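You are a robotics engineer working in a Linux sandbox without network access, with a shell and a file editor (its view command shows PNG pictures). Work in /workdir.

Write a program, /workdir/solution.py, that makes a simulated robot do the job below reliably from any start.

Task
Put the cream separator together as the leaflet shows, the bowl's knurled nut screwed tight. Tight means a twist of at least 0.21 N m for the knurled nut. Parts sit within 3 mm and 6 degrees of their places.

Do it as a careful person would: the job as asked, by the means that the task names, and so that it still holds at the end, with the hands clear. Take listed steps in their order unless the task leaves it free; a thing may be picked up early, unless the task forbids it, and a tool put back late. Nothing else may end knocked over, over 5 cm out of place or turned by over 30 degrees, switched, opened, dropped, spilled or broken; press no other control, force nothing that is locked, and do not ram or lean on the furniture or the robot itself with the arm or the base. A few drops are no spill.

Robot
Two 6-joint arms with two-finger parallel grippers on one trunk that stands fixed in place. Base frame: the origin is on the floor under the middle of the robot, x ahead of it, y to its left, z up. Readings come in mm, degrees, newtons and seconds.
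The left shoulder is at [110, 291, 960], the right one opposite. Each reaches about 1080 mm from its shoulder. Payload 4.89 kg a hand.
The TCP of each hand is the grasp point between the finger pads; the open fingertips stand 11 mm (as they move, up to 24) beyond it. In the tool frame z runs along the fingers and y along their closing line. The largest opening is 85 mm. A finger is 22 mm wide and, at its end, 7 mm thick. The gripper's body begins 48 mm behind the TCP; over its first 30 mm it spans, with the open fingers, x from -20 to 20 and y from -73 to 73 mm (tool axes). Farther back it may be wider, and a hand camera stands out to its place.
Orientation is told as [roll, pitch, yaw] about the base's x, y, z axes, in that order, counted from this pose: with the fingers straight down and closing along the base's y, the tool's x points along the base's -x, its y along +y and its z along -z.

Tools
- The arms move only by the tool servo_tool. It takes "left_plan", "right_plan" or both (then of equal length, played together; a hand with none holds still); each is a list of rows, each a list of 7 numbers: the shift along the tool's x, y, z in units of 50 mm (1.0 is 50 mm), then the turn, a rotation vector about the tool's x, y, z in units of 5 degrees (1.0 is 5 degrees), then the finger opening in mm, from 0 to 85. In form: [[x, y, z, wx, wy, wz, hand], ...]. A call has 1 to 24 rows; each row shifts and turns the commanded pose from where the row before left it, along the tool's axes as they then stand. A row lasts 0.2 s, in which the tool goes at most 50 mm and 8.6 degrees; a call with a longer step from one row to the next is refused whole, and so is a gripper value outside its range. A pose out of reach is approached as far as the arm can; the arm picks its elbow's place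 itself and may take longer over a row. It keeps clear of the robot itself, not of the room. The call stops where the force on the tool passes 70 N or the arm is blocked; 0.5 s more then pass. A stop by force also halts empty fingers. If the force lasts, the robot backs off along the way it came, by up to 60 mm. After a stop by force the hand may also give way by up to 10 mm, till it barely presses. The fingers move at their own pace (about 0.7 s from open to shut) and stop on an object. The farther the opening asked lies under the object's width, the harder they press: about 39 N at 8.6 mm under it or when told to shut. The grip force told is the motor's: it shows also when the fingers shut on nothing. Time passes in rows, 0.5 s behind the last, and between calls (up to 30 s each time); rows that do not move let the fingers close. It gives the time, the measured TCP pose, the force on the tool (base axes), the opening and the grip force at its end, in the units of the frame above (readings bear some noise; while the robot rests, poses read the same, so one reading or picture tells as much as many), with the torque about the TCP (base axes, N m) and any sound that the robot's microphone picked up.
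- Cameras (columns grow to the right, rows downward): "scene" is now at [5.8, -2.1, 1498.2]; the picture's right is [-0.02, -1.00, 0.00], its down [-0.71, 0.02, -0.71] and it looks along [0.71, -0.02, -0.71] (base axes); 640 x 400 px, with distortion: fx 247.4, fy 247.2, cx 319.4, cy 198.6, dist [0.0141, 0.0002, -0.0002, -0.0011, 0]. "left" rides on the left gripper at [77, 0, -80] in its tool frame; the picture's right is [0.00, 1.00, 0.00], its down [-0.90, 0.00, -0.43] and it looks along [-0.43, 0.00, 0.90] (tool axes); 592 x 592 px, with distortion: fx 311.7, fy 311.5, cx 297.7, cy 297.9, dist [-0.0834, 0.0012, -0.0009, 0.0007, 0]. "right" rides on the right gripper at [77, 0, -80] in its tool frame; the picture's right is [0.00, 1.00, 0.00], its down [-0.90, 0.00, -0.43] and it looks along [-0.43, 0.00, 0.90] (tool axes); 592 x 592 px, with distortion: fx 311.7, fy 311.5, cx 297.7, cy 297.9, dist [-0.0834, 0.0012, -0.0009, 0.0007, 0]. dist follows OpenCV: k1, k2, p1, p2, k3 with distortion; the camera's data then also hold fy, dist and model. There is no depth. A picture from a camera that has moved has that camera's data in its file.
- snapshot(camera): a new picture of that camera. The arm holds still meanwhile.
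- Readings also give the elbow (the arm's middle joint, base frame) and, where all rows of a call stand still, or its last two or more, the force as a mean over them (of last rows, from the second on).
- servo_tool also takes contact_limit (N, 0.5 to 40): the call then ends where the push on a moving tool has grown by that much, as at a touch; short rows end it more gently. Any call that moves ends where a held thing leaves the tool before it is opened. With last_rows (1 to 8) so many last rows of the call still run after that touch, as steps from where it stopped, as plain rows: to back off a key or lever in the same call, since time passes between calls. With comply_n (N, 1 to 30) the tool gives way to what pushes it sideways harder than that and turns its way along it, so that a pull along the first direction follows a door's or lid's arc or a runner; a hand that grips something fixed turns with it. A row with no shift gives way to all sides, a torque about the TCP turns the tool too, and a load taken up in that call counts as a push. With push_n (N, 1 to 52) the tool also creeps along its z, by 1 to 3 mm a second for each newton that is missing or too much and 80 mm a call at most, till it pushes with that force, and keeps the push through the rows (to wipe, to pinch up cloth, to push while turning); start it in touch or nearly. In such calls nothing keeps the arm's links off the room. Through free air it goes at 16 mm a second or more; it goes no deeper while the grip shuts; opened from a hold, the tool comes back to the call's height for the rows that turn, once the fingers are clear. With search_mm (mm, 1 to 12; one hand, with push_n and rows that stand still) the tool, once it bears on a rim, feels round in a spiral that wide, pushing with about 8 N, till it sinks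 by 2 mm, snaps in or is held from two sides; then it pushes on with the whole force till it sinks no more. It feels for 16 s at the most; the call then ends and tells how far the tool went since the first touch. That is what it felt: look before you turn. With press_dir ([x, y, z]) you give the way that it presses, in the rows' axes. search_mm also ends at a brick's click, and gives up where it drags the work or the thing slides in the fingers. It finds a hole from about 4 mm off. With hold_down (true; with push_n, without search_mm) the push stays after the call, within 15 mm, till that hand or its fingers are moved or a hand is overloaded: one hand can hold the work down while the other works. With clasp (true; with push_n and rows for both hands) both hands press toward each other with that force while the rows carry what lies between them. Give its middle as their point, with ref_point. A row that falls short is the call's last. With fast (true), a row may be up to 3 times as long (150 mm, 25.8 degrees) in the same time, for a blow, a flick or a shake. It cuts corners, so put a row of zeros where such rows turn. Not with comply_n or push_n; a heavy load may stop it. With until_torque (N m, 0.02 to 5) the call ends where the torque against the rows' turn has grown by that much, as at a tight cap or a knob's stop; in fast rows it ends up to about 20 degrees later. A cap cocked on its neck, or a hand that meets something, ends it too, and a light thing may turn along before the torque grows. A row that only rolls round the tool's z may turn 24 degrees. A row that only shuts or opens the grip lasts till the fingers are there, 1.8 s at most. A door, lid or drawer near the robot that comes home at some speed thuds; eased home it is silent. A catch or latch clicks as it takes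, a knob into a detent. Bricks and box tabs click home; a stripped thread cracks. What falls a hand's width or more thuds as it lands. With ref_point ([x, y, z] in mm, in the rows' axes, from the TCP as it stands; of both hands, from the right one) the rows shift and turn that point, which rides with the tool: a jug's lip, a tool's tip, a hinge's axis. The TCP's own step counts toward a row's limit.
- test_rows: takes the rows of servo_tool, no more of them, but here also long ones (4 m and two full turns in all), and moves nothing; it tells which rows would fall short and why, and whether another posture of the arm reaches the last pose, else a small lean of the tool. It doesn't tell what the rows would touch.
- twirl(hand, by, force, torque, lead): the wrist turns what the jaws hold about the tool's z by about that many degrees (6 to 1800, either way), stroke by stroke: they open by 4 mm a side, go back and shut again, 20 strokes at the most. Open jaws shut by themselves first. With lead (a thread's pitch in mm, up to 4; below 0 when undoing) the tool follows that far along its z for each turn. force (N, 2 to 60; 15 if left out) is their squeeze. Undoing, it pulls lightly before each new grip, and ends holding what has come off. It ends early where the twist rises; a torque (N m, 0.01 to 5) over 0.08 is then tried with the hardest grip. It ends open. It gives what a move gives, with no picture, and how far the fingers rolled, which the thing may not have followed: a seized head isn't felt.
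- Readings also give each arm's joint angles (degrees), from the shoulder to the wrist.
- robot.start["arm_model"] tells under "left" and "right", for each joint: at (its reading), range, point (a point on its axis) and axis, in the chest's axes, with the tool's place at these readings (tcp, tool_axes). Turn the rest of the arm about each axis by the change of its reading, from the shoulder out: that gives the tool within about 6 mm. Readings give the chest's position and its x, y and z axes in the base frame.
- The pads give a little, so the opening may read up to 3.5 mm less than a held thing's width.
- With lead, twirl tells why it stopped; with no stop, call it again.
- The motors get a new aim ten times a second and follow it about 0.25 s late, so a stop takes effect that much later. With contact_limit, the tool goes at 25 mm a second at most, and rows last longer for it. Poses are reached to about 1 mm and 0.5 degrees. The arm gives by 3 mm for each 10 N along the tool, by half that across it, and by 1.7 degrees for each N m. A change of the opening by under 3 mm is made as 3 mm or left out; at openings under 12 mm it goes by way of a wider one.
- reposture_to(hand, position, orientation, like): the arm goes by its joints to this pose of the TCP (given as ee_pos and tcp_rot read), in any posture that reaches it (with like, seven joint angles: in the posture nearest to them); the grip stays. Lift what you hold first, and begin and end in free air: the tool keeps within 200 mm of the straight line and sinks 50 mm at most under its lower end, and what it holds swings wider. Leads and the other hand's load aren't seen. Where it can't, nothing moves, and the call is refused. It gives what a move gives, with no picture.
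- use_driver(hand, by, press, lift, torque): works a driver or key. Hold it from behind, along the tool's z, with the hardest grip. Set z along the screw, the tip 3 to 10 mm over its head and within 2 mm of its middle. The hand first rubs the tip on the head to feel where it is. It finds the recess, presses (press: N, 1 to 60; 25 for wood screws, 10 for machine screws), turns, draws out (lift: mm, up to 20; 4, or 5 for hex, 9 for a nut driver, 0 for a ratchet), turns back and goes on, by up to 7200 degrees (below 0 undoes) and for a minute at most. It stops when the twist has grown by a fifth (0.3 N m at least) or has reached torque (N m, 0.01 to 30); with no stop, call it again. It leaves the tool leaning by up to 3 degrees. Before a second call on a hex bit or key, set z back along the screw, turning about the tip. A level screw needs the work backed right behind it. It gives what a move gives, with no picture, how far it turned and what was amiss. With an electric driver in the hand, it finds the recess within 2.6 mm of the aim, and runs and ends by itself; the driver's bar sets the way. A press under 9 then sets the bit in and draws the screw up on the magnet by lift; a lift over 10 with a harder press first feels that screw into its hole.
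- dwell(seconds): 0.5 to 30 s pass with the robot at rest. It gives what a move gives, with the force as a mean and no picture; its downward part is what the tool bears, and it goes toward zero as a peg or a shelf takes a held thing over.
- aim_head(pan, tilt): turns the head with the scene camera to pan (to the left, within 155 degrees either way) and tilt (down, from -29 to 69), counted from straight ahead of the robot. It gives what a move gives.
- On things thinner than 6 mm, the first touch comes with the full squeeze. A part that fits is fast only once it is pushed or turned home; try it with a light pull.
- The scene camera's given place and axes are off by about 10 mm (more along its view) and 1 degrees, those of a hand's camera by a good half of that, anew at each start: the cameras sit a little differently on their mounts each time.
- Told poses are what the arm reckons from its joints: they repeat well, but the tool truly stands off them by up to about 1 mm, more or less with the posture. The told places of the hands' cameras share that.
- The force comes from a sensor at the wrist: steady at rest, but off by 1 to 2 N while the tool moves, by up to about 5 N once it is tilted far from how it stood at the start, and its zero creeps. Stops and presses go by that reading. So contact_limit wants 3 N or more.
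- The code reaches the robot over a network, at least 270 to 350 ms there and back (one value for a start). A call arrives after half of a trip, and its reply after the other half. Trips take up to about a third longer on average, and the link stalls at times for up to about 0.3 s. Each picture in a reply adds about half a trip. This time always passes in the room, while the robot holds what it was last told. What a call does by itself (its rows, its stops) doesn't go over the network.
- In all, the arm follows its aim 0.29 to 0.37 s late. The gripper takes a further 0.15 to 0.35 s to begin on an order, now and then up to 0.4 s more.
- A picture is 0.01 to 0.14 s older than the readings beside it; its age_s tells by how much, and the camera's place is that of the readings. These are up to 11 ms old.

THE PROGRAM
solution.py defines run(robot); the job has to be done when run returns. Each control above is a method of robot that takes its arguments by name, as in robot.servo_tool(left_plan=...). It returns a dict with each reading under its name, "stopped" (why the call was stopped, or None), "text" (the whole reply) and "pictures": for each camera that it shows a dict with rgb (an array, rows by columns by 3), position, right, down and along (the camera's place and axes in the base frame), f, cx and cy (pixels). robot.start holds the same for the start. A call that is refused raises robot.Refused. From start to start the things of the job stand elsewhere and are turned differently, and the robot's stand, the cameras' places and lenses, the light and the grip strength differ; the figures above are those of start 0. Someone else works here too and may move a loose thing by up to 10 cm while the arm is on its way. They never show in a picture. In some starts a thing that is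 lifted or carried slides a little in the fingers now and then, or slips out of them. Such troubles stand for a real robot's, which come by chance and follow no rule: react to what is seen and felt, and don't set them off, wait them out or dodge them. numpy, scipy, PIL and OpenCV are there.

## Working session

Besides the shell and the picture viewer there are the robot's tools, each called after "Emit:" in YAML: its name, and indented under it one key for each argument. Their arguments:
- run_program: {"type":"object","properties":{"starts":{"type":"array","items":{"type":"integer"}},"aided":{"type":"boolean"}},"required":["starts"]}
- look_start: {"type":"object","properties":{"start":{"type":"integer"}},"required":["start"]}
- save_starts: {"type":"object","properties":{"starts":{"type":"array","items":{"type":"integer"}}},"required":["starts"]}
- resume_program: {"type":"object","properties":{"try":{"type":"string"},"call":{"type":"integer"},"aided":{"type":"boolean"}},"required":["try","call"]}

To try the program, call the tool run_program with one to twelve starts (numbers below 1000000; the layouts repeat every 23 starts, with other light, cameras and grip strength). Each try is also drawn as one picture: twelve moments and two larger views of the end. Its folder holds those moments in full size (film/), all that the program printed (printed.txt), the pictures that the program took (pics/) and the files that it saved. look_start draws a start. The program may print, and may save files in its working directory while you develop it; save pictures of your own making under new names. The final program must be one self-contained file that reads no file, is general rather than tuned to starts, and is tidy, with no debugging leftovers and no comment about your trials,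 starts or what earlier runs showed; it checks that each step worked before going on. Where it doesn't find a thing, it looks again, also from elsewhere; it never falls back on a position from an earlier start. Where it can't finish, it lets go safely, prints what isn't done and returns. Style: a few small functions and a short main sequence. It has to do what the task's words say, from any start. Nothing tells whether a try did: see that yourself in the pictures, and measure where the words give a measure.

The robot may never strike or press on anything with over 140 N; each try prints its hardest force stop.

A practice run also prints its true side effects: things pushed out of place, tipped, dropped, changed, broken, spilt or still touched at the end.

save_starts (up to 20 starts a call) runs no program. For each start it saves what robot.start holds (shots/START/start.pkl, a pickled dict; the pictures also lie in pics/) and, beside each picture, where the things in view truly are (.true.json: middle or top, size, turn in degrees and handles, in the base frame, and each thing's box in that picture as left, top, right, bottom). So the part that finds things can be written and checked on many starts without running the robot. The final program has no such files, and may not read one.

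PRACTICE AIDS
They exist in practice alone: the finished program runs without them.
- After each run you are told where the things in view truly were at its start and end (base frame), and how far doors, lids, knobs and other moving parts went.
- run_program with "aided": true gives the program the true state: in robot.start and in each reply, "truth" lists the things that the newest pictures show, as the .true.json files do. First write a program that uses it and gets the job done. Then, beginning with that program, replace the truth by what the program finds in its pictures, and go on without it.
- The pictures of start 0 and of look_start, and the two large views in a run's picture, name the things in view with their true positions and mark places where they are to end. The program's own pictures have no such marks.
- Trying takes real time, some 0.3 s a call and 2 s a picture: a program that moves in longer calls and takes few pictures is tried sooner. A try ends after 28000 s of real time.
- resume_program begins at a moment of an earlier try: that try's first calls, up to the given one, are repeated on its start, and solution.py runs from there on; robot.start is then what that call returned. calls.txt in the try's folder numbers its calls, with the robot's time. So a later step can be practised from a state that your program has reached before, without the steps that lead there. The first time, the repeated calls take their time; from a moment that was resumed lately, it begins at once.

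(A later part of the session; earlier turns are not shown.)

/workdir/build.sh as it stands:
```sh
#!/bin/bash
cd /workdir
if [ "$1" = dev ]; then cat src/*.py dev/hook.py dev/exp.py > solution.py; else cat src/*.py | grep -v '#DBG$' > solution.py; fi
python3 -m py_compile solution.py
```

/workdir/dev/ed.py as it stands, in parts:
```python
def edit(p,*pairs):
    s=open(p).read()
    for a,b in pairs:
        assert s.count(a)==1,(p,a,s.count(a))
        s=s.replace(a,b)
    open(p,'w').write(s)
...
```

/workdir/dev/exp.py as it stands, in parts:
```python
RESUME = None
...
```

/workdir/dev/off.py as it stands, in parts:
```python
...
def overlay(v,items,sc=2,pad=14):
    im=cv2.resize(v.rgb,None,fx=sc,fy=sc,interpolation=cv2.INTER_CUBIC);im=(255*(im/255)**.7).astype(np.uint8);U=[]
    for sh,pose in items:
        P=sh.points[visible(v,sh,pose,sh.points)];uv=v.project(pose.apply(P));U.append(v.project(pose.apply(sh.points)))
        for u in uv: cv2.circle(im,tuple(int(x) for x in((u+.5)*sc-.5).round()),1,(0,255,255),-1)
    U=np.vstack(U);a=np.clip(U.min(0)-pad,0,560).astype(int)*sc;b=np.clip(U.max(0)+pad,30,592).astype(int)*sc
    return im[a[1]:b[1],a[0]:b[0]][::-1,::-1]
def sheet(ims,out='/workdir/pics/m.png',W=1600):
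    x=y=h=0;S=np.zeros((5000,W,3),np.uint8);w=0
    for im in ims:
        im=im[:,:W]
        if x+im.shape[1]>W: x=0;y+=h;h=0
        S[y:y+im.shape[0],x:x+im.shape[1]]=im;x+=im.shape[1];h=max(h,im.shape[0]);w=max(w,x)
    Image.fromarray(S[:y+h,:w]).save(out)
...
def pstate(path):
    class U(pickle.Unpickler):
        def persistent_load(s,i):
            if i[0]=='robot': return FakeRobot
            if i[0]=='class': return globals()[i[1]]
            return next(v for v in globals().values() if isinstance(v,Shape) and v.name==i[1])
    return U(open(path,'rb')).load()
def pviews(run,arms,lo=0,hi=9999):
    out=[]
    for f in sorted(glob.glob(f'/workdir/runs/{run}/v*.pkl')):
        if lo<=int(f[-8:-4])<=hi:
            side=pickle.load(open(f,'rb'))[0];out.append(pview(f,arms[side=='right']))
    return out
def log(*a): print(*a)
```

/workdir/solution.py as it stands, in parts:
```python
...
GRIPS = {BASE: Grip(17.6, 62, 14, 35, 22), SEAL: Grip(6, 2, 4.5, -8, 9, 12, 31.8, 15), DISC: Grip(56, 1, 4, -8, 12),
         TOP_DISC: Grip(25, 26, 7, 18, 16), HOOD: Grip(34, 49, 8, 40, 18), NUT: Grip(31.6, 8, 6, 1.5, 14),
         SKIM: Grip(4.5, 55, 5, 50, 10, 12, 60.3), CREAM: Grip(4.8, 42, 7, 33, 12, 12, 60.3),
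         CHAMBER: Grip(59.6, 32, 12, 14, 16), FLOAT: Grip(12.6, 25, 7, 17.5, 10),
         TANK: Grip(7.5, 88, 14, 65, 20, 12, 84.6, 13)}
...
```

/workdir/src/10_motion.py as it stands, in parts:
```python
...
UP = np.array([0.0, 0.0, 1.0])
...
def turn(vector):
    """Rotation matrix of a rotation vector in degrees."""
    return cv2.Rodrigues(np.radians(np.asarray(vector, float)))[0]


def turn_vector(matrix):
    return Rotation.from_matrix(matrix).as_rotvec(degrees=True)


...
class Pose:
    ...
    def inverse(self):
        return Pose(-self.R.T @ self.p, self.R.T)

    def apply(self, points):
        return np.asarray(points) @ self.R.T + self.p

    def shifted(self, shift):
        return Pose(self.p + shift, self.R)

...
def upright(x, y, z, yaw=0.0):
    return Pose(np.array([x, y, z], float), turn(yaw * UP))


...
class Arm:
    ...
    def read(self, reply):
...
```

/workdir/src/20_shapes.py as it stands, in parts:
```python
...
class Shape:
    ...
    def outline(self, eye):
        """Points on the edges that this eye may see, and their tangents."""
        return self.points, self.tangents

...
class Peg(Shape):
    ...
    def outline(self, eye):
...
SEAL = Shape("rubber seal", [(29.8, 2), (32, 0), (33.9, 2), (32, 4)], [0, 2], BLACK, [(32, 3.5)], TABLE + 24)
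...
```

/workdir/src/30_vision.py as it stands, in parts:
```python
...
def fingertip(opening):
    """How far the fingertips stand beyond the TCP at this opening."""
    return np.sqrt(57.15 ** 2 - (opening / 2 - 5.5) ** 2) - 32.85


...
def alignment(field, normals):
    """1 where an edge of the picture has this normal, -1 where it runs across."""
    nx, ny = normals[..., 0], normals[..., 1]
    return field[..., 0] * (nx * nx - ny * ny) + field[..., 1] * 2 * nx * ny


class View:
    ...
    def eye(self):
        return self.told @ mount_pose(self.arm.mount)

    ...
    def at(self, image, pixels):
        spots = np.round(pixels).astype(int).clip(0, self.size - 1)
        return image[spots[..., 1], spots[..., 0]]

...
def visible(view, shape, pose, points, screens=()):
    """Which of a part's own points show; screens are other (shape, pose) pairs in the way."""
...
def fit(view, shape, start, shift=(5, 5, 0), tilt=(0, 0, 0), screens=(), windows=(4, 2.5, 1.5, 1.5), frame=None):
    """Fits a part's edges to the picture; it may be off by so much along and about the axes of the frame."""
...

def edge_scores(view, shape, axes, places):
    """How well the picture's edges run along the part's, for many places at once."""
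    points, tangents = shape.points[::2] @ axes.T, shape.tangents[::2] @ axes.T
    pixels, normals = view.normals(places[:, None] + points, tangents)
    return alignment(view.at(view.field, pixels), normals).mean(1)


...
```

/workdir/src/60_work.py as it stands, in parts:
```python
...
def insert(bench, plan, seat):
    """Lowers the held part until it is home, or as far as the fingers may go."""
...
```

```bash
cd /workdir && cat src/50_hands.py src/60_work.py src/90_main.py dev/exp.py dev/hook.py
```

```text
# ---------------------------------------------------------------- planning a move

@dataclass
class Grip:
    """The width between the pads, where they bear on a part and how far the fingertips reach past that place."""
    width: float
    height: float
    depth: float
    floor: float
    play: float
    offset: float = 0.0
    roll: float = 0.0

    def tool(self, foot, yaw, lean, side=0):
        """The tool's pose on a part with its foot here; the fingertips stay over the floor and over the table."""
        axes = tool_axes(yaw, lean, -self.roll * side)
        tips = foot + self.height * UP + side * self.offset * towards(yaw + 90) + self.depth * axes[:, 2]
        lowest = tips[2] - np.abs(axes[2, :2]) @ [11, self.width / 2 + 7]
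        raised = max(max(foot[2] + self.floor, TABLE + 1) - lowest, 0)
        return Pose(tips + raised * UP - fingertip(self.width) * axes[:, 2], axes)


GRIPS = {BASE: Grip(17.6, 62, 14, 35, 20), SEAL: Grip(6, 2, 4.5, -8, 9, 31.8, 15), DISC: Grip(56, 1, 4, -8, 12),
         TOP_DISC: Grip(25, 26, 7, 18, 16), HOOD: Grip(34, 49, 8, 40, 18), NUT: Grip(31.6, 8, 6, 1.5, 14),
         SKIM: Grip(4.5, 55, 5, 45, 10, 60.3), CREAM: Grip(4.8, 42, 7, 28, 12, 60.3),
         CHAMBER: Grip(59.2, 32, 12, 14, 16), FLOAT: Grip(12.8, 25, 7, 17.5, 10),
         TANK: Grip(7.5, 88, 14, 62, 20, 84.6, 13)}
BOWL_GRIP = Grip(68, 12, 9, -5, 17)
FLANGE = 850.0


def hull(opening):
    """Points on the outside of the gripper, its camera and the wrist, in the tool's frame."""
    half, tip = opening / 2, fingertip(opening)
    corners = np.array([(11, half, tip), (11, half + 7, tip), (11, half + 9, tip - 20), (13, half + 14, tip - 38),
                        (18, half / 2 + 48, -45), (20, half / 4 + 63, -72), (35, 38, -100), (42, 42, -230)])
    side = np.vstack([np.linspace(a, b, 3 + int(abs(a[2] - b[2]) / 15)) for a, b in zip(corners, corners[1:])])
    body = [side * [a, b, 1] for a, b in product((-1, 0, 1), (-1, 1))] + [side[-12:] * [a, 0, 1] for a in (-1, 1)]
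    camera = np.vstack([np.linspace((58, y, -66), (98, y, -85), 4) for y in (-24, 0, 24)] + [(105, 24, -115), (105, -24, -115)])
    return np.vstack(body + [camera, list(product((-20, 0, 20), (-25, 0, 25), (-48,)))])


def grasps(thing):
    """Ways to take a thing, as (cost, grip, tool pose)."""
    if thing.shape is PEG:
        on_edge = abs(thing.pose.R[2, 0]) > 0.5
        grips = [(110, Grip(14.2 if on_edge else 37.4, 2, 8, -20, 10))]
        grips += [(along, Grip(11.5, 0, 4.5, -20, 9, roll=12)) for along in (25, 50, 75)]
        for (along, grip), flip, lean, side in product(grips, (0, 180), range(-60, 46, 5), (-1, 0, 1)):
            if grip.roll or not side:
                yaw = heading(thing.pose.R[:, 2]) + flip
                yield abs(lean) / 3 + 8 * abs(side), grip, grip.tool(thing.pose.apply(along * UP), yaw, lean, side)
        return
    grip, own = GRIPS[thing.shape], heading(thing.pose.R[:, 0])
    on_bar = thing.shape is SEAL and thing.pose.p[2] > TABLE + 15
    yaws = own + np.array((-10, 0, 10, 170, 180, 190) if on_bar else range(0, 360, 10))
    for lean, side, yaw in product((0, 6, 12, 18, 24, 30, 38, 45), (-1, 1) if grip.offset else (0,), yaws):
        yield lean, grip, grip.tool(thing.pose.p, yaw, lean, side)


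@dataclass
class Plan:
    """How an arm is to take a thing and bring it to a goal; held is the thing's pose in the tool's frame."""
    arm: Arm
    thing: Thing
    grip: Grip
    held: Pose
    goal: Pose
    cost: float

    def tool(self, pose):
        return pose @ self.held.inverse()

    @property
    def carried(self):
        return Thing(self.thing.shape, self.arm.pose @ self.held)


def strain(arm, tool, rise):
    """How awkward a pose is for an arm; infinite where it cannot take it and rise from it."""
    spare = arm.spare(tool.shifted(rise * UP))
    spare = min(spare, arm.spare(tool)) if spare > 3 else spare
    twist = abs(wrap(heading(tool.R[:, 1]) - 90 - arm.bearing(tool.p)))
    return max(20 - spare, 0) + twist / 15 if spare > 3 else np.inf


def crowding(arm, bench, tool, opening, but):
    """How near the hand and the arm come to other things; infinite where they would touch."""
    gap = min(bench.clearance(tool.apply(hull(opening)), but), bench.clearance(arm.links(tool)) - 55)
    return 2 * max(12 - gap, 0) if gap > 1.5 else np.inf


def plan_move(arms, bench, thing, goals, rise, fits=lambda grip, held: True):
    """The easiest way to take a thing and to bring it down on one of the goals from rise mm above it."""
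    lift = 45 if thing.pose.p[2] < TABLE + 40 else rise
    ways = [(cost + strain(arm, tool, lift), arm, grip, tool) for cost, grip, tool in grasps(thing) for arm in arms]
    best = Plan(None, thing, None, None, None, np.inf)
    for cost, arm, grip, tool in sorted(ways, key=lambda way: way[0]):
        held = tool.inverse() @ thing.pose
        if cost >= best.cost:
            break
        if not fits(grip, held):
            continue
        end, goal = min(((strain(arm, goal @ held.inverse(), rise), goal) for goal in goals), key=lambda pair: pair[0])
        if cost + end < best.cost:
            cost += end + crowding(arm, bench, tool, grip.width + grip.play, thing)
            if goal.p[2] < TABLE + 30:
                cost += crowding(arm, bench, goal @ held.inverse(), grip.width + grip.play, thing)
            if cost < best.cost:
                best = Plan(arm, thing, grip, held, goal, cost)
    return best if best.arm else None


def plan_seating(arms, bench, thing, seat):
    """A plan that brings a thing to its seat; the peg has to be held by its head, with its tip in the camera's view."""
    def fits(grip, held):
        return thing.shape is not PEG or (not grip.roll and 0.48 < -held.R[0, 2] < 0.83 and held.R[2, 2] < 0)
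    return plan_move(arms, bench, thing, bench.goals(seat), seat.entry + 12 - seat.height, fits)


def resting_poses(bench, thing, arm):
    """Poses for a thing on free parts of the table, the roomiest and handiest first."""
    poses = []
    for x, y, yaw in product(range(640, 900, 40), range(-520, 560, 40), range(0, 360, 30)):
        if thing.shape is PEG:
            pose = lying_peg(np.array([x, y]), yaw, abs(thing.pose.R[2, 0]) > 0.5)
        elif yaw == 0 or thing.shape in PIPES:
            pose = upright(x, y, TABLE, yaw)
        else:
            continue
        skin = Thing(thing.shape, pose).skin
        room = min(bench.clearance(skin, Thing(PEG, pose)), bench.lookup(bench.inland, skin).min(),
                   np.linalg.norm(pose.p - bench.housing.pose.p) - 170)
        if room > 15:
            poses.append((np.linalg.norm(pose.p - thing.pose.p) / 10 - min(room, 45), pose))
    return [pose for _, pose in sorted(poses, key=lambda pair: pair[0])]


def plan_shift(arms, bench, thing, seat):
    """A plan that lays a thing where it can be taken for its seat later on."""
    others = copy(bench)
    others.loose = [other for other in bench.loose if other is not thing]
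    later = others.ahead_of(seat) if seat in TOWER else others
    for pose in resting_poses(others, thing, None)[:120]:
        onward = plan_seating(arms, later, Thing(thing.shape, pose), seat)
        spins = [pose] if thing.shape in (PEG, *PIPES) else [upright(*pose.p, yaw) for yaw in range(0, 360, 20)]
        if onward and onward.cost < 45 and (plan := plan_move(arms, bench, thing, spins, 45)):
            return plan
    return None


# ---------------------------------------------------------------- moving a part

def travel(arm, bench, goal):
    """Goes up, across and down to the goal, with room under the hand and what it holds."""
    hang = 25.0
    if arm.hold:
        load = arm.pose.inverse().apply(arm.hold.carried.skin)
        hang = max(hang, *(-(load @ pose.R[2]).min() for pose in (arm.pose, goal)))
        hang = np.linalg.norm(load, axis=1).max() if arm.hold.thing.shape is PEG else hang
    height = max(bench.safe_height(arm.pose.p, goal.p) + hang, goal.p[2])
    start = arm.pose.at_height(max(height, arm.pose.p[2]))
    way = [arm.reachable(arm.pose.shifted(min(start.p[2] - arm.pose.p[2], 40) * UP)), arm.reachable(start),
           arm.reachable(goal.at_height(height)), goal]
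    if arm.move(*way) or np.linalg.norm(arm.pose.p - goal.p) > 8:
        raise Trouble("the hand did not get through")


def spot(arm, bench, thing):
    """Takes a close look at a thing; true if it stands as it was thought to."""
    view, before = arm.look(), copy(thing)
    seen = bench.refit(view, thing)
    if seen.worth < 0.6:
        others = search(view, thing.shape, thing.pose.p, 15, thing.pose.p[2], 1, lambda spots: bench.room_for(PEG, spots) | (thing.shape is not PEG))
        poses = [s.pose if thing.shape is PEG else Pose(s.pose.at_height(thing.pose.p[2]).p, thing.pose.R) for s in others]
        seen = max([seen] + [bench.refit(view, Thing(thing.shape, pose), but=thing) for pose in poses], key=lambda s: s.worth)
    log('spot', thing.shape.name, seen.pose.p, seen.pose.p - thing.pose.p, round(seen.match, 2), round(seen.colour, 2), round(seen.share, 2)) #DBG
    if seen.worth < 0.4:
        bench.loose.remove(thing)
        bench.take_stock([view_from(arm, arm.pose.shifted(110 * UP))], [thing.shape])
        return False
    thing.pose = seen.pose
    bench.align([view], thing)
    return np.linalg.norm(thing.skin - before.skin, axis=1).max() < 8


def check_hold(plan):
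    """Makes sure that the part is still in the hand and notes how it sits there; returns the picture."""
    arm, (shape, pose) = plan.arm, plan.carried
    if not -3.5 < arm.width - plan.grip.width < 3:
        raise Trouble(f"the {shape.name} is not in the hand")
    view, pads = arm.look(), arm.pose @ upright(0, 0, fingertip(plan.grip.width) - plan.grip.depth)
    freedom = ((1, 0.3, 1), (0.5, 3, 0.5)) if not plan.grip.offset else ((2, 1, 2), (3, 3, 2))
    seen = fit(view, shape, pose, *freedom, frame=pads)
    for sink, tilt in product((0, 4, 8, 13), (0, -7, 7, -15, 15, -25, 25)) if seen.worth < 0.45 else ():
        guess = (pads @ Pose(np.zeros(3), turn([0, tilt, 0])) @ pads.inverse() @ pose).shifted(-sink * UP)
        seen = max(seen, fit(view, shape, guess, *freedom, windows=(7, 4, 2.5, 1.5), frame=pads), key=lambda s: s.worth)
    log('hold', shape.name, seen.pose.p - pose.p, turn_vector(seen.pose.R @ pose.R.T), round(seen.match, 2), round(seen.colour, 2), round(seen.share, 2)) #DBG
    if seen.worth < 0.3:
        raise Trouble(f"the {shape.name} is not seen in the hand")
    plan.held = arm.pose.inverse() @ seen.pose
    return view


def pick(arms, bench, plan):
    """Takes the planned thing; false if it turns out to stand elsewhere."""
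    arm, thing, grip = plan.arm, plan.thing, plan.grip
    log('plan', thing.shape.name, arm.side, *arm.yaw_and_lean(plan.tool(thing.pose)), '->', *arm.yaw_and_lean(plan.tool(plan.goal)), plan.goal.p, round(plan.cost)) #DBG
    park(arms[arm is arms[0]])
    tool = plan.tool(thing.pose)
    rise = max(thing.skin[:, 2].max() - tool.apply(hull(grip.width))[:, 2].min(), 0) + 8
    arm.opening = 85.0
    travel(arm, bench, arm.reachable(tool.shifted((rise + 20) * UP)))
    if not spot(arm, bench, thing):
        return False
    tool = plan.tool(thing.pose)
    arm.grip(grip.width + grip.play)
    if arm.move(tool.shifted(rise * UP), tool, step=5.0, contact_limit=5):
        raise Trouble(f"the fingers met something on the way to the {thing.shape.name}")
    arm.settle(tool)
    arm.grip(grip.width - 12)
    held = arm.pose.inverse() @ thing.pose
    plan.held = held.shifted([0, plan.held.p[1] - held.p[1], 0])
    bench.loose.remove(thing)
    arm.hold = plan
    if arm.move(arm.pose.shifted(30 * UP), step=6.0):
        raise Trouble(f"the {thing.shape.name} did not come up")
    check_hold(plan)
    return True


def release(plan, top):
    """Lets go and rises until the fingertips are over this height."""
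    arm = plan.arm
    arm.grip(plan.grip.width + plan.grip.play)
    arm.hold = None
    rise = max(top - arm.pose.apply(hull(arm.opening))[:, 2].min(), 0)
    arm.move(arm.pose.shifted((rise + 3) * UP), step=10.0)
    arm.opening = 85.0
    arm.move(arm.reachable(arm.pose.shifted(30 * UP)))
    arm.grip(85)


def lay_down(bench, plan):
    """Sets the held thing down on the table, at the plan's goal."""
    arm = plan.arm
    travel(arm, bench, arm.reachable(plan.tool(plan.goal).shifted(25 * UP)))
    check_hold(plan)
    arm.move(plan.tool(plan.goal).shifted(10 * UP), plan.tool(plan.goal).shifted(-4 * UP), step=2.0, contact_limit=3)
    thing = Thing(plan.thing.shape, plan.goal)
    release(plan, thing.skin[:, 2].max())
    bench.loose.append(thing)
    spot(arm, bench, thing)


def aim(bench, plan, seat):
    """Looks at the held part and at what guides it; returns the tool's pose with the part on its seat."""
    view, guide = check_hold(plan), bench.seated(seat.guide)
    seen = fit(view, *guide, (1, 1, 0), screens=[plan.carried] + [t for t in bench.stack if t is not guide])
    log('  guide', guide.shape.name, seen.pose.p - guide.pose.p, round(seen.match, 2), round(seen.share, 2)) #DBG
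    centre = seen.pose.p if seen.worth > 0.55 else guide.pose.p
    return plan.tool(Pose(np.r_[centre[:2], seat.height], plan.goal.R))


def insert(bench, plan, seat):
    """Lowers the held part until it is home, or as far as the fingers may go."""
    arm, above = plan.arm, seat.entry - seat.height
    travel(arm, bench, plan.tool(plan.goal).shifted((above + 10) * UP))
    for attempt in range(4):
        home = aim(bench, plan, seat)
        short = max(FLANGE - home.apply(hull(plan.grip.width))[:, 2].min(), -4) if seat.shape in (SEAL, DISC) else -4
        arm.settle(home.shifted((above + 4) * UP))
        if short < above - 30:
            arm.move(home.shifted((max(short, 0) + 8) * UP), step=4.0, contact_limit=5)
        if not arm.reply["stopped"]:
            arm.move(home.shifted(short * UP), step=1.5, contact_limit=4)
        if arm.pose.p[2] - home.p[2] > max(short, 0) + 2 and attempt:
            arm.send([[0] * 6] * 3, push_n=6, search_mm=3, press_dir=(-arm.pose.R[2]).tolist())
            arm.move(arm.pose.at_height(home.p[2] + short), step=1.5, contact_limit=4)
        log('put', seat.shape.name, plan.carried.pose.p, 'over seat', round(arm.pose.p[2] - home.p[2], 1), 'short', round(short, 1), arm.force) #DBG
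        if arm.pose.p[2] - home.p[2] < max(short, 0) + 2:
            return
        arm.move(arm.pose.at_height(home.p[2] + above + 8), step=6.0)
    raise Trouble(f"the {seat.shape.name} does not go in")


def check_seated(arm, bench, seat, goal):
    """Looks at how the part sits and enters it as seated, or else as loose."""
    view, shape = arm.look(), seat.shape
    screens = [thing for thing in bench.stack if thing.shape in (BASE, CHAMBER, TANK)]
    seen = max((fit(view, shape, goal.shifted(rise * UP), (1, 1, 3), (2, 2, 3), screens) for rise in (0, 3, 6, -3)),
               key=lambda sighting: sighting.worth)
    thing = Thing(shape, seen.pose)
    bench.align([view], thing)
    miss, tilt = seen.pose.p - goal.p, turn_vector(seen.pose.R @ goal.R.T)
    yaw = wrap(heading(thing.pose.R[:, 0]) - heading(goal.R[:, 0])) if shape in (PEG, *PIPES) else 0
    log('sits', shape.name, miss, tilt, round(yaw, 1), round(seen.match, 2), round(seen.colour, 2), round(seen.share, 2)) #DBG
    if seen.worth < 0.3:
        raise Trouble(f"the {shape.name} is not seen on its seat")
    if max(np.hypot(*miss[:2]), abs(miss[2])) > 2.7 or max(np.hypot(*tilt[:2]), abs(yaw)) > 4.5:
        bench.loose.append(thing)
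        raise Trouble(f"the {shape.name} does not sit right")
    bench.stack.append(Thing(shape, Pose(seen.pose.at_height(seat.height).p, goal.R)))


def tighten(arms, bench):
    """One hand keeps the bowl from spinning while the other screws the nut down."""
    nut, foot = bench.seated(NUT), bench.seated(BASE).pose.p
    turner, holder = sorted(arms, key=lambda arm: np.linalg.norm(arm.base - foot))
    park(holder)

    def on_nut():
        return Pose(nut.pose.p + (3 + fingertip(GRIPS[NUT].width)) * UP, tool_axes(turner.bearing(foot)))

    park(turner)
    ways = [(abs(lean - 58) + abs(yaw) / 3, BOWL_GRIP.tool(foot, holder.bearing(foot) + yaw, lean))
            for lean, yaw in product((52, 58, 64), range(-60, 61, 10))]
    rest = copy(bench)
    rest.stack = []
    side = min(ways, key=lambda way: way[0] + strain(holder, way[1], 0) + crowding(holder, rest, way[1], 85, None))[1]
    back = side.shifted(-65 * side.R[:, 2])
    log('tighten', turner.side, *holder.yaw_and_lean(side)) #DBG
    holder.opening = 85.0
    travel(holder, bench, back)
    if holder.move(side, step=5.0, contact_limit=5):
        raise Trouble("the hand cannot get at the bowl")
    holder.settle(side)
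    holder.grip(BOWL_GRIP.width - 12)
    travel(turner, bench, on_nut().shifted(40 * UP))
    turner.opening = 47.0
    tight = False
    for _ in range(7):
        seen = max((fit(view, NUT, nut.pose.shifted(-sink * UP), (1, 1, 3), (2, 2, 0))
                    for view in [turner.look()] for sink in (0, 2, 4)), key=lambda sighting: sighting.worth)
        log('nut', seen.pose.p, turn_vector(seen.pose.R @ nut.pose.R.T), round(seen.match, 2), tight) #DBG
        nut.pose = upright(*seen.pose.p) if seen.worth > 0.35 else nut.pose
        if tight:
            break
        turner.move(on_nut(), step=5.0, contact_limit=6)
        turner.settle(on_nut())
        tight = "torque" in (turner.read(turner.robot.twirl(hand=turner.side, by=840, lead=1.4, torque=0.35))["stopped"] or "")
    turner.move(turner.pose.shifted(40 * UP))
    park(turner)
    holder.grip(85)
    holder.move(back, step=10.0)
    holder.move(back.shifted(60 * UP - 40 * towards(heading(side.R[:, 2]))))
    if not tight or nut.pose.p[2] > 907:
        raise Trouble("the nut is not tight")


# ---------------------------------------------------------------- the job

def look_again(arms, bench, shift):
    """Forgets the loose parts and finds them anew, from other places."""
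    views, height = [], max(1060, bench.safe_height(*[bench.housing.pose.p] * 2) + 40)
    for arm in arms:
        park(arm, height)
    for arm in arms:
        views += overview(arm, shift, height)
        park(arm, height)
    bench.loose = []
    bench.take_stock(views)


def find(arms, bench, shape):
    """The loose parts of this shape, the nearest to the housing first."""
    for shift in (30, -50, 90, None):
        things = [thing for thing in bench.loose if thing.shape is shape]
        if things:
            return sorted(things, key=lambda thing: np.linalg.norm(thing.pose.p - bench.housing.pose.p))
        if shift:
            look_again(arms, bench, shift)
    raise Trouble(f"the {shape.name} is not to be found")


def recover(arms, bench):
    """Frees the hands after a mishap: what one still holds goes back on the table."""
    for arm in arms:
        plan = arm.hold
        if plan and arm.width > plan.grip.width - 3.5:
            raise SystemExit('recover with load') #DBG
        arm.hold = None
        arm.move(arm.reachable(arm.pose.shifted(60 * UP)), step=10.0)
        arm.grip(85)


def shift_aside(arms, bench, thing, seat):
    plan = plan_shift(arms, bench, thing, seat)
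    if plan is None:
        raise Trouble(f"there is no way to take the {thing.shape.name}")
    if pick(arms, bench, plan):
        lay_down(bench, plan)


def make_way(arms, bench):
    """Shifts the parts that the tower would put out of reach."""
    for seat in TOWER[1:]:
        for _ in range(3):
            try:
                thing = find(arms, bench, seat.shape)[0]
                if plan_seating(arms, bench.ahead_of(seat), thing, seat):
                    break
                shift_aside(arms, bench, thing, seat)
            except Trouble as trouble:
                print("Trying again:", trouble)
                recover(arms, bench)


def install(arms, bench, seat):
    """One step of the leaflet, tried until the part is seen on its seat."""
    for _ in range(8):
        things = find(arms, bench, seat.shape)
        try:
            plan = next(filter(None, (plan_seating(arms, bench, thing, seat) for thing in things)), None)
            if plan is None:
                shift_aside(arms, bench, things[0], seat)
            elif pick(arms, bench, plan):
                insert(bench, plan, seat)
                goal = Pose(plan.carried.pose.at_height(seat.height).p, plan.goal.R)
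                release(plan, max(seat.entry, seat.height + seat.shape.height))
                return check_seated(plan.arm, bench, seat, goal)
        except Trouble as trouble:
            print("Trying again:", trouble)
            recover(arms, bench)
    raise Trouble(f"the {seat.shape.name} is not in its place")
RESUME = None
def run(robot):
    robot, arms, bench = begin(robot, RESUME)
    try:
        for i, seat in enumerate(BOWL + TOWER):
            if i + 1 < len(bench.stack): continue
            if seat is TOWER[0]:
                if bench.seated(NUT).pose.p[2] > 907: tighten(arms, bench); save_state(robot, (arms, bench), 'tight')
                make_way(arms, bench); save_state(robot, (arms, bench), 'way')
            install(arms, bench, seat); save_state(robot, (arms, bench), seat.shape.name)
        for arm in arms: park(arm)
        print('done')
    except BaseException as e:
        log(traceback.format_exc()); print('FAILED', repr(e))


import pickle, io, json, os, sys, time, traceback
np.set_printoptions(precision=2, suppress=True, linewidth=200)
_LOG = open('log.txt', 'a')
def log(*a): print(*a, file=_LOG, flush=True)
class Spy:
    def __init__(s, robot, n=0): s.r = robot; s.start = robot.start; s.Refused = robot.Refused; s.n = n; s.last = dict(robot.start); s.meta = {}
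    def __getattr__(s, name):
        def call(**kw):
            r = getattr(s.r, name)(**kw); s.n += 1
            side = kw.get('hand') or kw.get('camera') or ('left' if 'left_plan' in kw else 'right')
            if name == 'snapshot':
                p = r['pictures'][side]
                if side != 'scene':
                    pickle.dump((side, {k: v for k, v in p.items() if k != 'rgb'}, cv2.imencode('.png', p['rgb'])[1], {k: v for k, v in s.last.items() if k != 'pictures'}), open(f'v{s.n:04d}.pkl', 'wb'))
                log(f'  #{s.n} snap {side}')
            elif side + '_ee_pos' in r:
                s.last.update(r); o = {k: v for k, v in kw.items() if 'plan' not in k}
                extra = [l[:230] for l in r['text'].split('\n') if not l.startswith(('left', 'right', 'time', 'chest', 'head')) and not (r['stopped'] and r['stopped'][:30] in l)]
                log(f"  #{s.n} {name[:5]} {side[0]} t{r['time']} {r[side+'_ee_pos']} {r[side+'_tcp_rot']} F{r[side+'_force']} M{r[side+'_moment']} w{r[side+'_grip_width']} g{r[side+'_gripper_force']}", o or '', (r['stopped'] or '')[:110], extra or '')
                if 'truth' in r: s.truth = r['truth']
            if 'truth' in r and name == 'snapshot': s.truth = r['truth']
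            return r
        return call
class _P(pickle.Pickler):
    def persistent_id(s, o):
        if isinstance(o, Spy): return ('robot',)
        if isinstance(o, Shape): return ('shape', o.name)
        if isinstance(o, type) and globals().get(o.__name__) is o and o.__module__ == Pose.__module__: return ('class', o.__name__)
def save_state(robot, state, tag):
    with open(f'state_{robot.n:04d}.pkl', 'wb') as f: _P(f).dump(state)
    log(f'=== {tag} state at call {robot.n}')
def load_state(robot, path):
    class U(pickle.Unpickler):
        def persistent_load(s, i):
            if i[0] == 'robot': return robot
            if i[0] == 'class': return globals()[i[1]]
            return next(v for v in globals().values() if isinstance(v, Shape) and v.name == i[1])
    return U(open(path, 'rb')).load()
def begin(robot, resume=None):
    robot = Spy(robot)
    if resume:
        robot.n = int(resume[-8:-4]); arms, bench = load_state(robot, resume)
        for arm in arms: arm.read(robot.start)
    else:
        arms = [Arm(robot, side) for side in ('left', 'right')]; bench = survey(arms)
        log([a.mount for a in arms], bench.facing)
        log([(t.shape.name, t.pose.p[:2].round(1).tolist()) for t in bench.loose])
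        save_state(robot, (arms, bench), 'survey')
    return robot, arms, bench
```

```bash
cd /workdir && ./build.sh dev && echo ok
```

```text
ok
```

Emit:
run_program:
  starts: [0]

```text
start 0: the program ran to its end; ended at 154 s after 55 calls; force stops 0; side effects: sep seal is still touched; picture: runs/017_start0/film.png
truly, at the start (base frame, mm): bowl base middle [655.0, 524.0, 781.0], turned -161.0 degrees; rubber seal middle [825.0, 268.0, 766.0], turned -90.0 degrees; cone disc middle [655.0, 183.0, 771.0], turned -90.0 degrees; cone disc middle [655.0, 268.0, 771.0], turned -90.0 degrees; cone disc middle [654.0, 353.0, 771.0], turned -90.0 degrees; cone disc middle [740.0, 183.0, 771.0], turned -90.0 degrees; cone disc middle [740.0, 268.0, 771.0], turned -90.0 degrees; cone disc middle [739.0, 353.0, 771.0], turned -90.0 degrees; necked top disc middle [825.0, 183.0, 778.0], turned -90.0 degrees; bowl hood middle [871.0, 494.0, 768.0], turned 143.0 degrees; skim milk spout middle [686.0, -232.0, 777.0], turned 88.0 degrees; cream spout middle [975.0, -172.0, 765.0], turned 180.0 degrees; float chamber middle [668.0, -433.0, 763.0], turned 13.0 degrees; float middle [630.0, 70.0, 756.0], turned -32.0 degrees; milk tank middle [882.0, -469.0, 791.0], turned 6.0 degrees; tap peg middle [748.0, 112.0, 747.0], turned -92.0 degrees
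truly, at the end (base frame, mm): bowl base middle [750.0, -1.0, 874.0], turned 159.0 degrees; rubber seal middle [825.0, 270.0, 802.0], turned -89.0 degrees; cone disc middle [655.0, 183.0, 771.0], turned -90.0 degrees; cone disc middle [655.0, 268.0, 771.0], turned -90.0 degrees; cone disc middle [654.0, 353.0, 771.0], turned -90.0 degrees; cone disc middle [740.0, 183.0, 771.0], turned -90.0 degrees; cone disc middle [740.0, 268.0, 771.0], turned -90.0 degrees; cone disc middle [739.0, 353.0, 771.0], turned -90.0 degrees; necked top disc middle [825.0, 183.0, 778.0], turned -90.0 degrees; bowl hood middle [871.0, 494.0, 768.0], turned 143.0 degrees; skim milk spout middle [686.0, -232.0, 777.0], turned 88.0 degrees; cream spout middle [975.0, -172.0, 765.0], turned 180.0 degrees; float chamber middle [668.0, -433.0, 763.0], turned 13.0 degrees; float middle [630.0, 70.0, 756.0], turned -32.0 degrees; milk tank middle [882.0, -469.0, 791.0], turned 6.0 degrees; tap peg middle [748.0, 112.0, 747.0], turned -92.0 degrees
Trying again: the rubber seal is not seen in the hand
FAILED SystemExit('recover with load')
```

```bash
cd /workdir && cut -c1-220 runs/017_start0/log.txt | tail -75; cat dev/show.py dev/off.py
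```

```text
  stock cone disc [655.32 182.42 770.75] 0.85
  stock cone disc [654.75 268.28 770.75] 0.79
  stock cone disc [654.14 353.54 770.75] 0.7
  stock cone disc [739.34 354.15 770.75] 0.68
  stock knurled nut [911.57 216.49 746.2 ] 0.96
  stock knurled nut [906.92 210.14 746.2 ] 0.45
  stock tap peg [747.66 111.46 746.68] 0.93
  stock tap peg [748.54 109.51 753.09] 0.65
  stock tap peg [729.85 112.94 746.68] 0.5
  stock tap peg [748.06 111.45 746.68] 0.49
  stock tap peg [741.07 111.91 753.09] 0.37
centres [array([750.05,  -0.59]), array([750.31,  -0.09])]
  stock bowl base [655.44 523.07 781.5 ] 0.6
[array([ 0.71, -5.07, -2.3 , -0.14,  0.24,  0.09]), array([ 3.28,  5.4 ,  1.56,  0.09,  0.14, -0.17])] -0.2228327417579834
[('milk tank', [882.8, -468.5]), ('skim milk spout', [687.7, -192.5]), ('cream spout', [1015.2, -172.2]), ('float chamber', [668.8, -432.2]), ('float', [630.0, 70.2]), ('bowl hood', [871.2, 493.7]), ('necked top disc', [
=== survey state at call 32
plan bowl base left 10.000000000000002 [ 0.  0. -0.] -> -30.22283274175802 [ 0.  0. -0.] [750.18  -0.34 833.  ] 0
  #33 servo l t104.5 [654.5, 523.1, 874.1] [0.0, 0.3, 10.0] F[-0.6, 0.2, 0.6] M[-0.02, -0.1, 0.01] w85.1 g0.0   
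  #34 snap left
spot bowl base [655.12 523.38 740.  ] [-0.32  0.31  0.  ] 0.85 0.85 1.0
  #35 servo l t107.6 [654.5, 523.2, 874.3] [0.0, 0.2, 10.0] F[-0.4, 0.2, 0.4] M[-0.03, -0.07, 0.0] w37.6 g0.1   
  #36 servo l t111.9 [655.5, 523.3, 812.9] [0.0, 0.2, 10.0] F[-0.5, 0.3, 0.5] M[-0.05, -0.07, 0.03] w37.6 g0.1 {'contact_limit': 5}  
  #37 servo l t114.1 [655.4, 523.3, 811.9] [0.0, 0.2, 10.0] F[-0.7, 0.6, 0.3] M[-0.11, -0.05, 0.01] w17.5 g38.6   
  #38 servo l t116.5 [655.3, 524.2, 842.3] [0.0, 0.2, 10.0] F[-0.2, 0.0, -1.9] M[0.01, -0.04, 0.0] w17.5 g39.0   
  #39 snap left
hold bowl base [-0.01  0.15 -0.06] [ 0.21 -0.35  0.  ] 0.87 1.0 0.62
  #40 servo l t121.9 [751.5, -1.4, 937.3] [-0.1, 0.2, -30.0] F[0.2, 0.4, -1.4] M[-0.05, 0.04, 0.01] w17.5 g38.4   
  #41 snap left
hold bowl base [0.03 0.15 0.39] [ 0.05 -0.08 -0.  ] 0.81 1.0 0.59
  guide housing [-0.06 -0.3   0.  ] 0.9 0.66
  #42 servo l t124.1 [750.5, -1.1, 930.6] [-0.3, 0.6, -30.5] F[-0.3, 0.6, -1.3] M[-0.09, -0.06, 0.01] w17.5 g39.2 {'contact_limit': 8}  
  #43 servo l t129.5 [750.2, -0.9, 904.9] [-0.3, 0.6, -30.5] F[-0.1, 0.4, -2.0] M[-0.04, -0.1, 0.01] w17.5 g38.4 {'contact_limit': 4} stopped in row 22 (left hand): the force on the tool changed by as much as was asked; 
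put bowl base [749.47  -0.57 833.33] over seat 0.3 short -4 [-0.1  0.4 -2. ]
  #44 servo l t131.5 [750.1, -0.9, 905.2] [-0.3, 0.7, -30.0] F[-0.7, 0.4, 0.2] M[-0.05, -0.11, 0.01] w38.0 g0.0   
  #45 servo l t133.7 [750.5, -0.9, 941.5] [-0.3, 0.6, -30.0] F[-0.2, 0.6, -0.7] M[-0.08, -0.02, -0.01] w38.0 g0.0   
  #46 servo l t135.8 [750.6, -0.8, 971.6] [-0.2, 1.1, -29.9] F[0.2, 0.4, 0.2] M[-0.05, 0.02, -0.01] w85.1 g0.0   
  #47 servo l t137.4 [750.6, -0.8, 971.6] [-0.2, 1.1, -29.9] F[0.0, 0.2, 0.1] M[-0.02, 0.0, 0.0] w85.1 g0.1   
  #48 snap left
sits bowl base [0.03 0.1  0.96] [-0.09  0.02 -0.  ] 0 0.83 0.95 1.0
=== bowl base state at call 48
plan rubber seal left -9.99999999999999 [-15.   0.  -0.] -> -30.222832741757998 [-15.   0.  -0.] [750.18  -0.34 843.  ] 0
  #49 servo l t142.5 [833.1, 303.6, 822.0] [-15.0, -0.3, -10.5] F[0.1, -0.5, -1.3] M[0.01, 0.02, 0.01] w85.1 g0.0   
  #50 snap left
spot rubber seal [824.74 268.66 764.  ] [-0.15  0.75  0.  ] 0.72 1.0 1.0
  #51 servo l t145.6 [833.0, 303.6, 822.1] [-15.0, -0.3, -10.5] F[0.1, -0.4, -1.4] M[0.0, 0.01, 0.0] w14.9 g0.0   
  #52 servo l t149.0 [830.9, 304.9, 785.0] [-15.1, 0.2, -10.0] F[0.1, -0.3, -1.5] M[-0.02, 0.02, 0.0] w14.9 g0.1 {'contact_limit': 5}  
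  #53 servo l t151.1 [830.9, 304.9, 785.1] [-15.1, 0.2, -9.5] F[0.0, -0.6, -1.1] M[0.03, 0.02, 0.01] w5.9 g37.7   
  #54 servo l t153.5 [830.9, 304.5, 815.1] [-15.1, 0.2, -9.5] F[0.0, -0.2, -1.3] M[-0.02, 0.0, 0.0] w5.9 g37.6   
  #55 snap left
hold rubber seal [-2.    1.38  0.5 ] [-2.06  9.6  -2.46] 0.25 0.6 0.78
Traceback (most recent call last):
  File "solution.py", line 1257, in install
    elif pick(arms, bench, plan):
         ~~~~^^^^^^^^^^^^^^^^^^^
  File "solution.py", line 1068, in pick
    check_hold(plan)
    ~~~~~~~~~~^^^^^^
  File "solution.py", line 1040, in check_hold
    raise Trouble(f"the {shape.name} is not seen in the hand")
<run_path>.Trouble: the rubber seal is not seen in the hand

During handling of the above exception, another exception occurred:

Traceback (most recent call last):
  File "solution.py", line 1326, in run
    install(arms, bench, seat); save_state(robot, (arms, bench), seat.shape.name)
    ~~~~~~~^^^^^^^^^^^^^^^^^^^
  File "solution.py", line 1264, in install
    recover(arms, bench)
    ~~~~~~~^^^^^^^^^^^^^
  File "solution.py", line 1221, in recover
    raise SystemExit('recover with load') #DBG
    ^^^^^^^^^^^^^^^^^^^^^^^^^^^^^^^^^^^^^
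SystemExit: recover with load

import sys,pickle,cv2,numpy as np,glob
from PIL import Image
# show.py run n1 n2 ... [crop=x0,y0,x1,y1] [sc=]
run=glob.glob(f'/workdir/runs/{sys.argv[1]}*')[0];crop=(0,0,592,592);sc=1;ims=[]
for a in sys.argv[2:]:
    if a.startswith('crop='): crop=tuple(map(int,a[5:].split(',')));continue
    if a.startswith('sc='): sc=float(a[3:]);continue
    im=cv2.imdecode(pickle.load(open(f'{run}/v{int(a):04d}.pkl','rb'))[2],1)[::-1,::-1]
    im=im[crop[1]:crop[3],crop[0]:crop[2]];im=cv2.resize(im,None,fx=sc,fy=sc,interpolation=cv2.INTER_CUBIC if sc>1 else cv2.INTER_AREA)
    im=np.ascontiguousarray((255*(im/255)**.7).astype(np.uint8));cv2.putText(im,a,(4,14),0,.5,(255,255,0),1);ims.append(im)
x=y=h=w=0;S=np.zeros((4000,1500,3),np.uint8)
for im in ims:
    if x+im.shape[1]>1500: x=0;y+=h;h=0
    S[y:y+im.shape[0],x:x+im.shape[1]]=im;x+=im.shape[1];h=max(h,im.shape[0]);w=max(w,x)
Image.fromarray(S[:y+h,:w]).save('/workdir/pics/m.png')
import sys,glob,json,re,time,pickle,os
import numpy as np
from PIL import Image
np.set_printoptions(precision=2,suppress=True,linewidth=200)
for f in sorted(glob.glob('/workdir/src/*.py')): exec(compile(open(f).read(),f,'exec'))
class FakeRobot:
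    start={s+k:v for s in('left','right') for k,v in{'_tcp_rot':[0,0,0],'_ee_pos':[500,0,1000],'_force':[0,0,0],'_moment':[0,0,0],'_grip_width':85}.items()}
NOM=Pose(CAMERA_IN_TOOL,np.array([[0,1,0],[-.9026,0,-.4305],[-.4305,0,.9026]]).T)
def loadpic(f):
    p=json.load(open(f[:-4]+'.json'));p['rgb']=np.array(Image.open(f).convert('RGB'));return p
def mkview(f,arm,width=85):
    p=loadpic(f);arm.pose=Pose(np.array(p['position']),np.array([p[k] for k in('right','down','along')]).T)@NOM.inverse();arm.width=width
    v=View(p,arm);v.file=f;v.rgb=p['rgb'];return v
def files(run,side): return sorted([f for f in glob.glob(f'/workdir/runs/{run}/pics/*_{side}.png') if '/000_' not in f],key=lambda f:int(f.split('/')[-1].split('_')[0]))
def truth(s):
    T={}
    for t in json.load(open(f'/workdir/shots/{s%23}/pics/000_scene.true.json'))['things']:
        c=np.array(t['centre']);a=t['yaw']
        if 'spout' in t['name']: c=c-40*towards(a+(180 if 'skim' in t['name'] else 0))
        T.setdefault(t['name'],[]).append(c)
    return T
def overlay(v,items,sc=2,pad=14):
    im=cv2.resize(v.rgb,None,fx=sc,fy=sc,interpolation=cv2.INTER_CUBIC);im=(255*(im/255)**.7).astype(np.uint8);U=[]
    for sh,pose in items:
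        P=sh.points[visible(v,sh,pose,sh.points)];uv=v.project(pose.apply(P));U.append(v.project(pose.apply(sh.points)))
        for u in uv: cv2.circle(im,tuple(int(x) for x in((u+.5)*sc-.5).round()),1,(0,255,255),-1)
    U=np.vstack(U);a=np.clip(U.min(0)-pad,0,560).astype(int)*sc;b=np.clip(U.max(0)+pad,30,592).astype(int)*sc
    return im[a[1]:b[1],a[0]:b[0]][::-1,::-1]
def sheet(ims,out='/workdir/pics/m.png',W=1600):
    x=y=h=0;S=np.zeros((5000,W,3),np.uint8);w=0
    for im in ims:
        im=im[:,:W]
        if x+im.shape[1]>W: x=0;y+=h;h=0
        S[y:y+im.shape[0],x:x+im.shape[1]]=im;x+=im.shape[1];h=max(h,im.shape[0]);w=max(w,x)
    Image.fromarray(S[:y+h,:w]).save(out)
def views007(st,side):
    offs=np.array([[float(x) for x in m.split()] for m in re.findall(r'\[([^\]]*)\]',open(f'/workdir/runs/007_start{st}/printed.txt').read().strip().split('\n')[2])])
    arm=Arm(FakeRobot,side);V=[mkview(f,arm) for f in files(f'007_start{st}',side)[:7]]
    for v,o in zip(V,offs[:7] if side=='left' else offs[8:]): d=v.tool.R@(CAMERA_IN_TOOL-o);v.told=v.told.shifted(d);v.tool=v.tool.shifted(d)
    return arm,V
def pview(f,arm):
    side,meta,png,last=pickle.load(open(f,'rb'));meta=dict(meta);meta['rgb']=cv2.imdecode(png,1);arm.read(last)
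    v=View(meta,arm);v.rgb=meta['rgb'];v.file=f;return v
def pstate(path):
    class U(pickle.Unpickler):
        def persistent_load(s,i):
            if i[0]=='robot': return FakeRobot
            if i[0]=='class': return globals()[i[1]]
            return next(v for v in globals().values() if isinstance(v,Shape) and v.name==i[1])
    return U(open(path,'rb')).load()
def pviews(run,arms,lo=0,hi=9999):
    out=[]
    for f in sorted(glob.glob(f'/workdir/runs/{run}/v*.pkl')):
        if lo<=int(f[-8:-4])<=hi:
            side=pickle.load(open(f,'rb'))[0];out.append(pview(f,arms[side=='right']))
    return out
def log(*a): print(*a)
```

```bash
cd /workdir && python3 dev/show.py 017 50 55 && echo
```

```text
(no output)
```

View /workdir/pics/m.png

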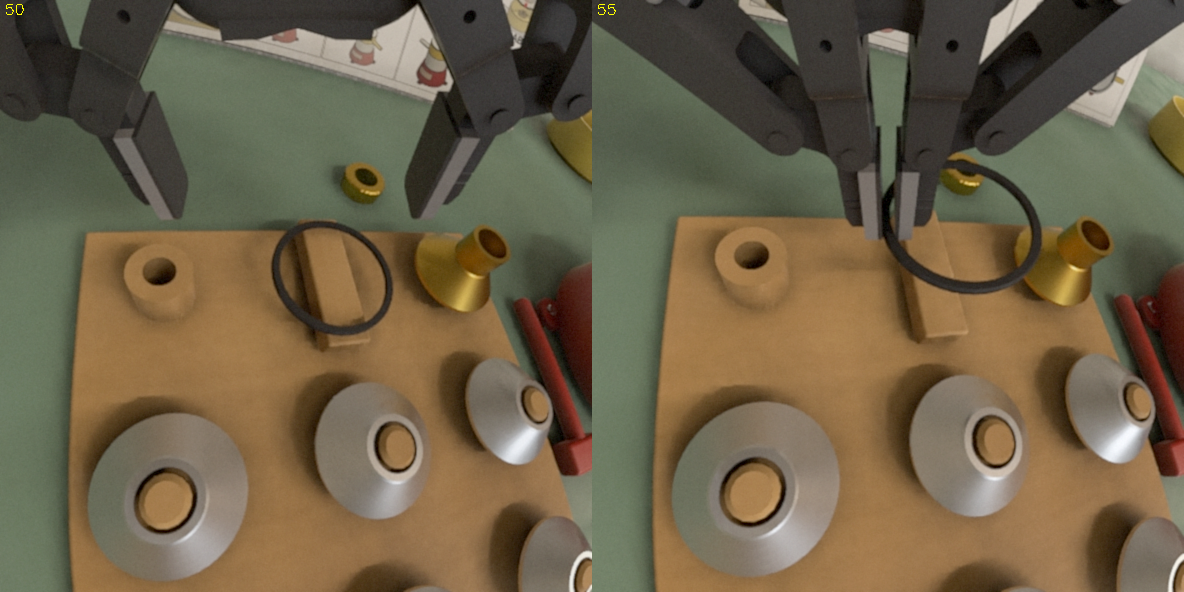

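```bash
cd /workdir && cat dev/ed.py && cat > /tmp/e.py <<'E'
import sys; sys.path.insert(0,'dev')
from ed import *
edit('src/30_vision.py',
('''def edge_scores(''','''def best_fit(view, shape, guesses, shift, tilt, screens=(), frame=None):
    """Fits a part from the first of many guesses and, if that will not do, from the likeliest of the others."""
    seen = fit(view, shape, guesses[0], shift, tilt, screens, frame=frame)
    points, tangents = shape.outline(guesses[0].inverse().apply(view.eye.p))
    shown = visible(view, shape, guesses[0], points, screens)
    if seen.match > 0.7 or shown.sum() < 15:
        return seen
    pixels, normals = view.normals(np.array([guess.apply(points[shown]) for guess in guesses]),
                                   np.array([tangents[shown] @ guess.R.T for guess in guesses]))
    likeliest = np.argsort(-alignment(view.at(view.field, pixels), normals).mean(1))[:5]
    others = [fit(view, shape, guesses[i], shift, tilt, screens, frame=frame) for i in likeliest]
    other = max(others, key=lambda sighting: sighting.worth)
    return other if other.worth > seen.worth + 0.05 else seen


def edge_scores('''))
s=open('src/60_work.py').read()
a=s.index('    seen = fit(view, shape, pose, *freedom, frame=pads)'); b=s.index("    log('hold'")
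s=s[:a]+'''    rolls = range(-20, 21, 2) if plan.grip.offset else (0,)
    swings = [pads @ Pose(np.zeros(3), turn([roll, tilt, 0])) @ pads.inverse() @ pose
              for roll, tilt in product(rolls, range(-30, 31, 3))]
    guesses = [swung.shifted(-sink * UP) for swung, sink in product(swings, np.arange(-1.5, 14, 1.5))]
    seen = best_fit(view, shape, [pose] + guesses, *freedom, frame=pads)
'''+s[b:]
s=s.replace('''    plan.held = arm.pose.inverse() @ seen.pose
''','''    plan.held = arm.pose.inverse() @ (Pose(seen.pose.p, pose.R) if shape is SEAL else seen.pose)
''')
open('src/60_work.py','w').write(s)
E
python3 /tmp/e.py && cat > dev/t3.py <<'E'
from off import *
arms,bench=pstate('/workdir/runs/017_start0/state_0048.pkl')
v=pviews('017_start0',arms,55,55)[0]
pose=upright(824.74,268.66,794,0)
grip=GRIPS[SEAL];arm=arms[0]
pads=arm.pose @ upright(0, 0, fingertip(grip.width) - grip.depth)
t=time.time()
swings = [pads @ Pose(np.zeros(3), turn([roll, tilt, 0])) @ pads.inverse() @ pose for roll, tilt in product(range(-20,21,2), range(-30, 31, 3))]
guesses = [swung.shifted(-sink * UP) for swung, sink in product(swings, np.arange(-1.5, 14, 1.5))]
s=best_fit(v,SEAL,[pose]+guesses,(2,1,2),(3,3,2),frame=pads)
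print(time.time()-t,s.pose.p,turn_vector(s.pose.R),s.match,s.colour,s.share)
sheet([overlay(v,[(SEAL,s.pose)],4)])
E
cd dev && python3 t3.py
```

```text
def edit(p,*pairs):
    s=open(p).read()
    for a,b in pairs:
        assert s.count(a)==1,(p,a,s.count(a))
        s=s.replace(a,b)
    open(p,'w').write(s)
def between(p,a,b):
    s=open(p).read();i=s.index(a);return s[i:s.index(b,i)] if b else s[i:]
0.23543810844421387 [824.82 269.88 799.94] [-11.12   2.12  -0.06] 0.6666667 1.0 0.7864077669902912
```

View /workdir/pics/m.png

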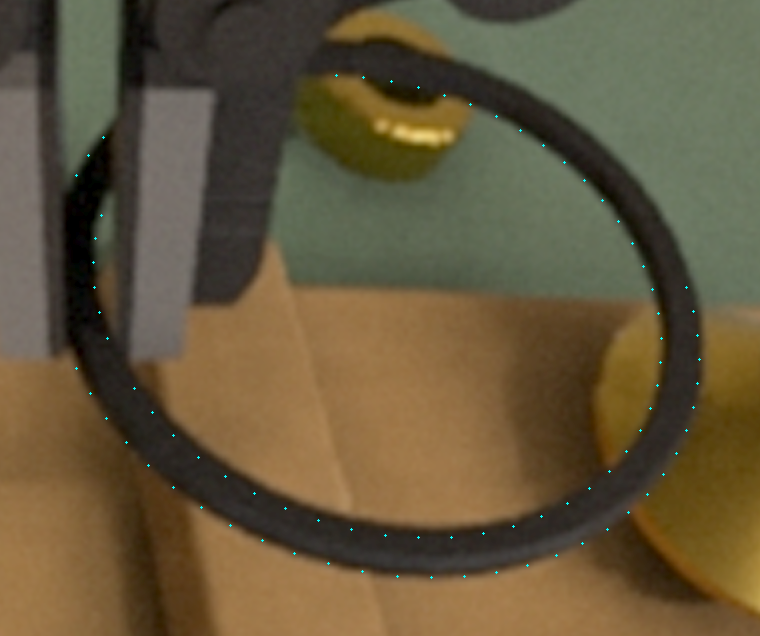

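```bash
cd /workdir && cat > res.sh <<'E'
#!/bin/bash
# res.sh RUNPREFIX CALL : build dev to resume from that state ; res.sh : fresh
cd /workdir
if [ -n "$1" ]; then p=$(ls -d /workdir/runs/$1*/state_$(printf %04d $2).pkl); sed -i "1s|.*|RESUME = '$p'|" dev/exp.py; else sed -i "1s|.*|RESUME = None|" dev/exp.py; fi
head -1 dev/exp.py; ./build.sh dev
E
chmod +x res.sh; ./res.sh 017 48
```

```text
RESUME = '/workdir/runs/017_start0/state_0048.pkl'
```

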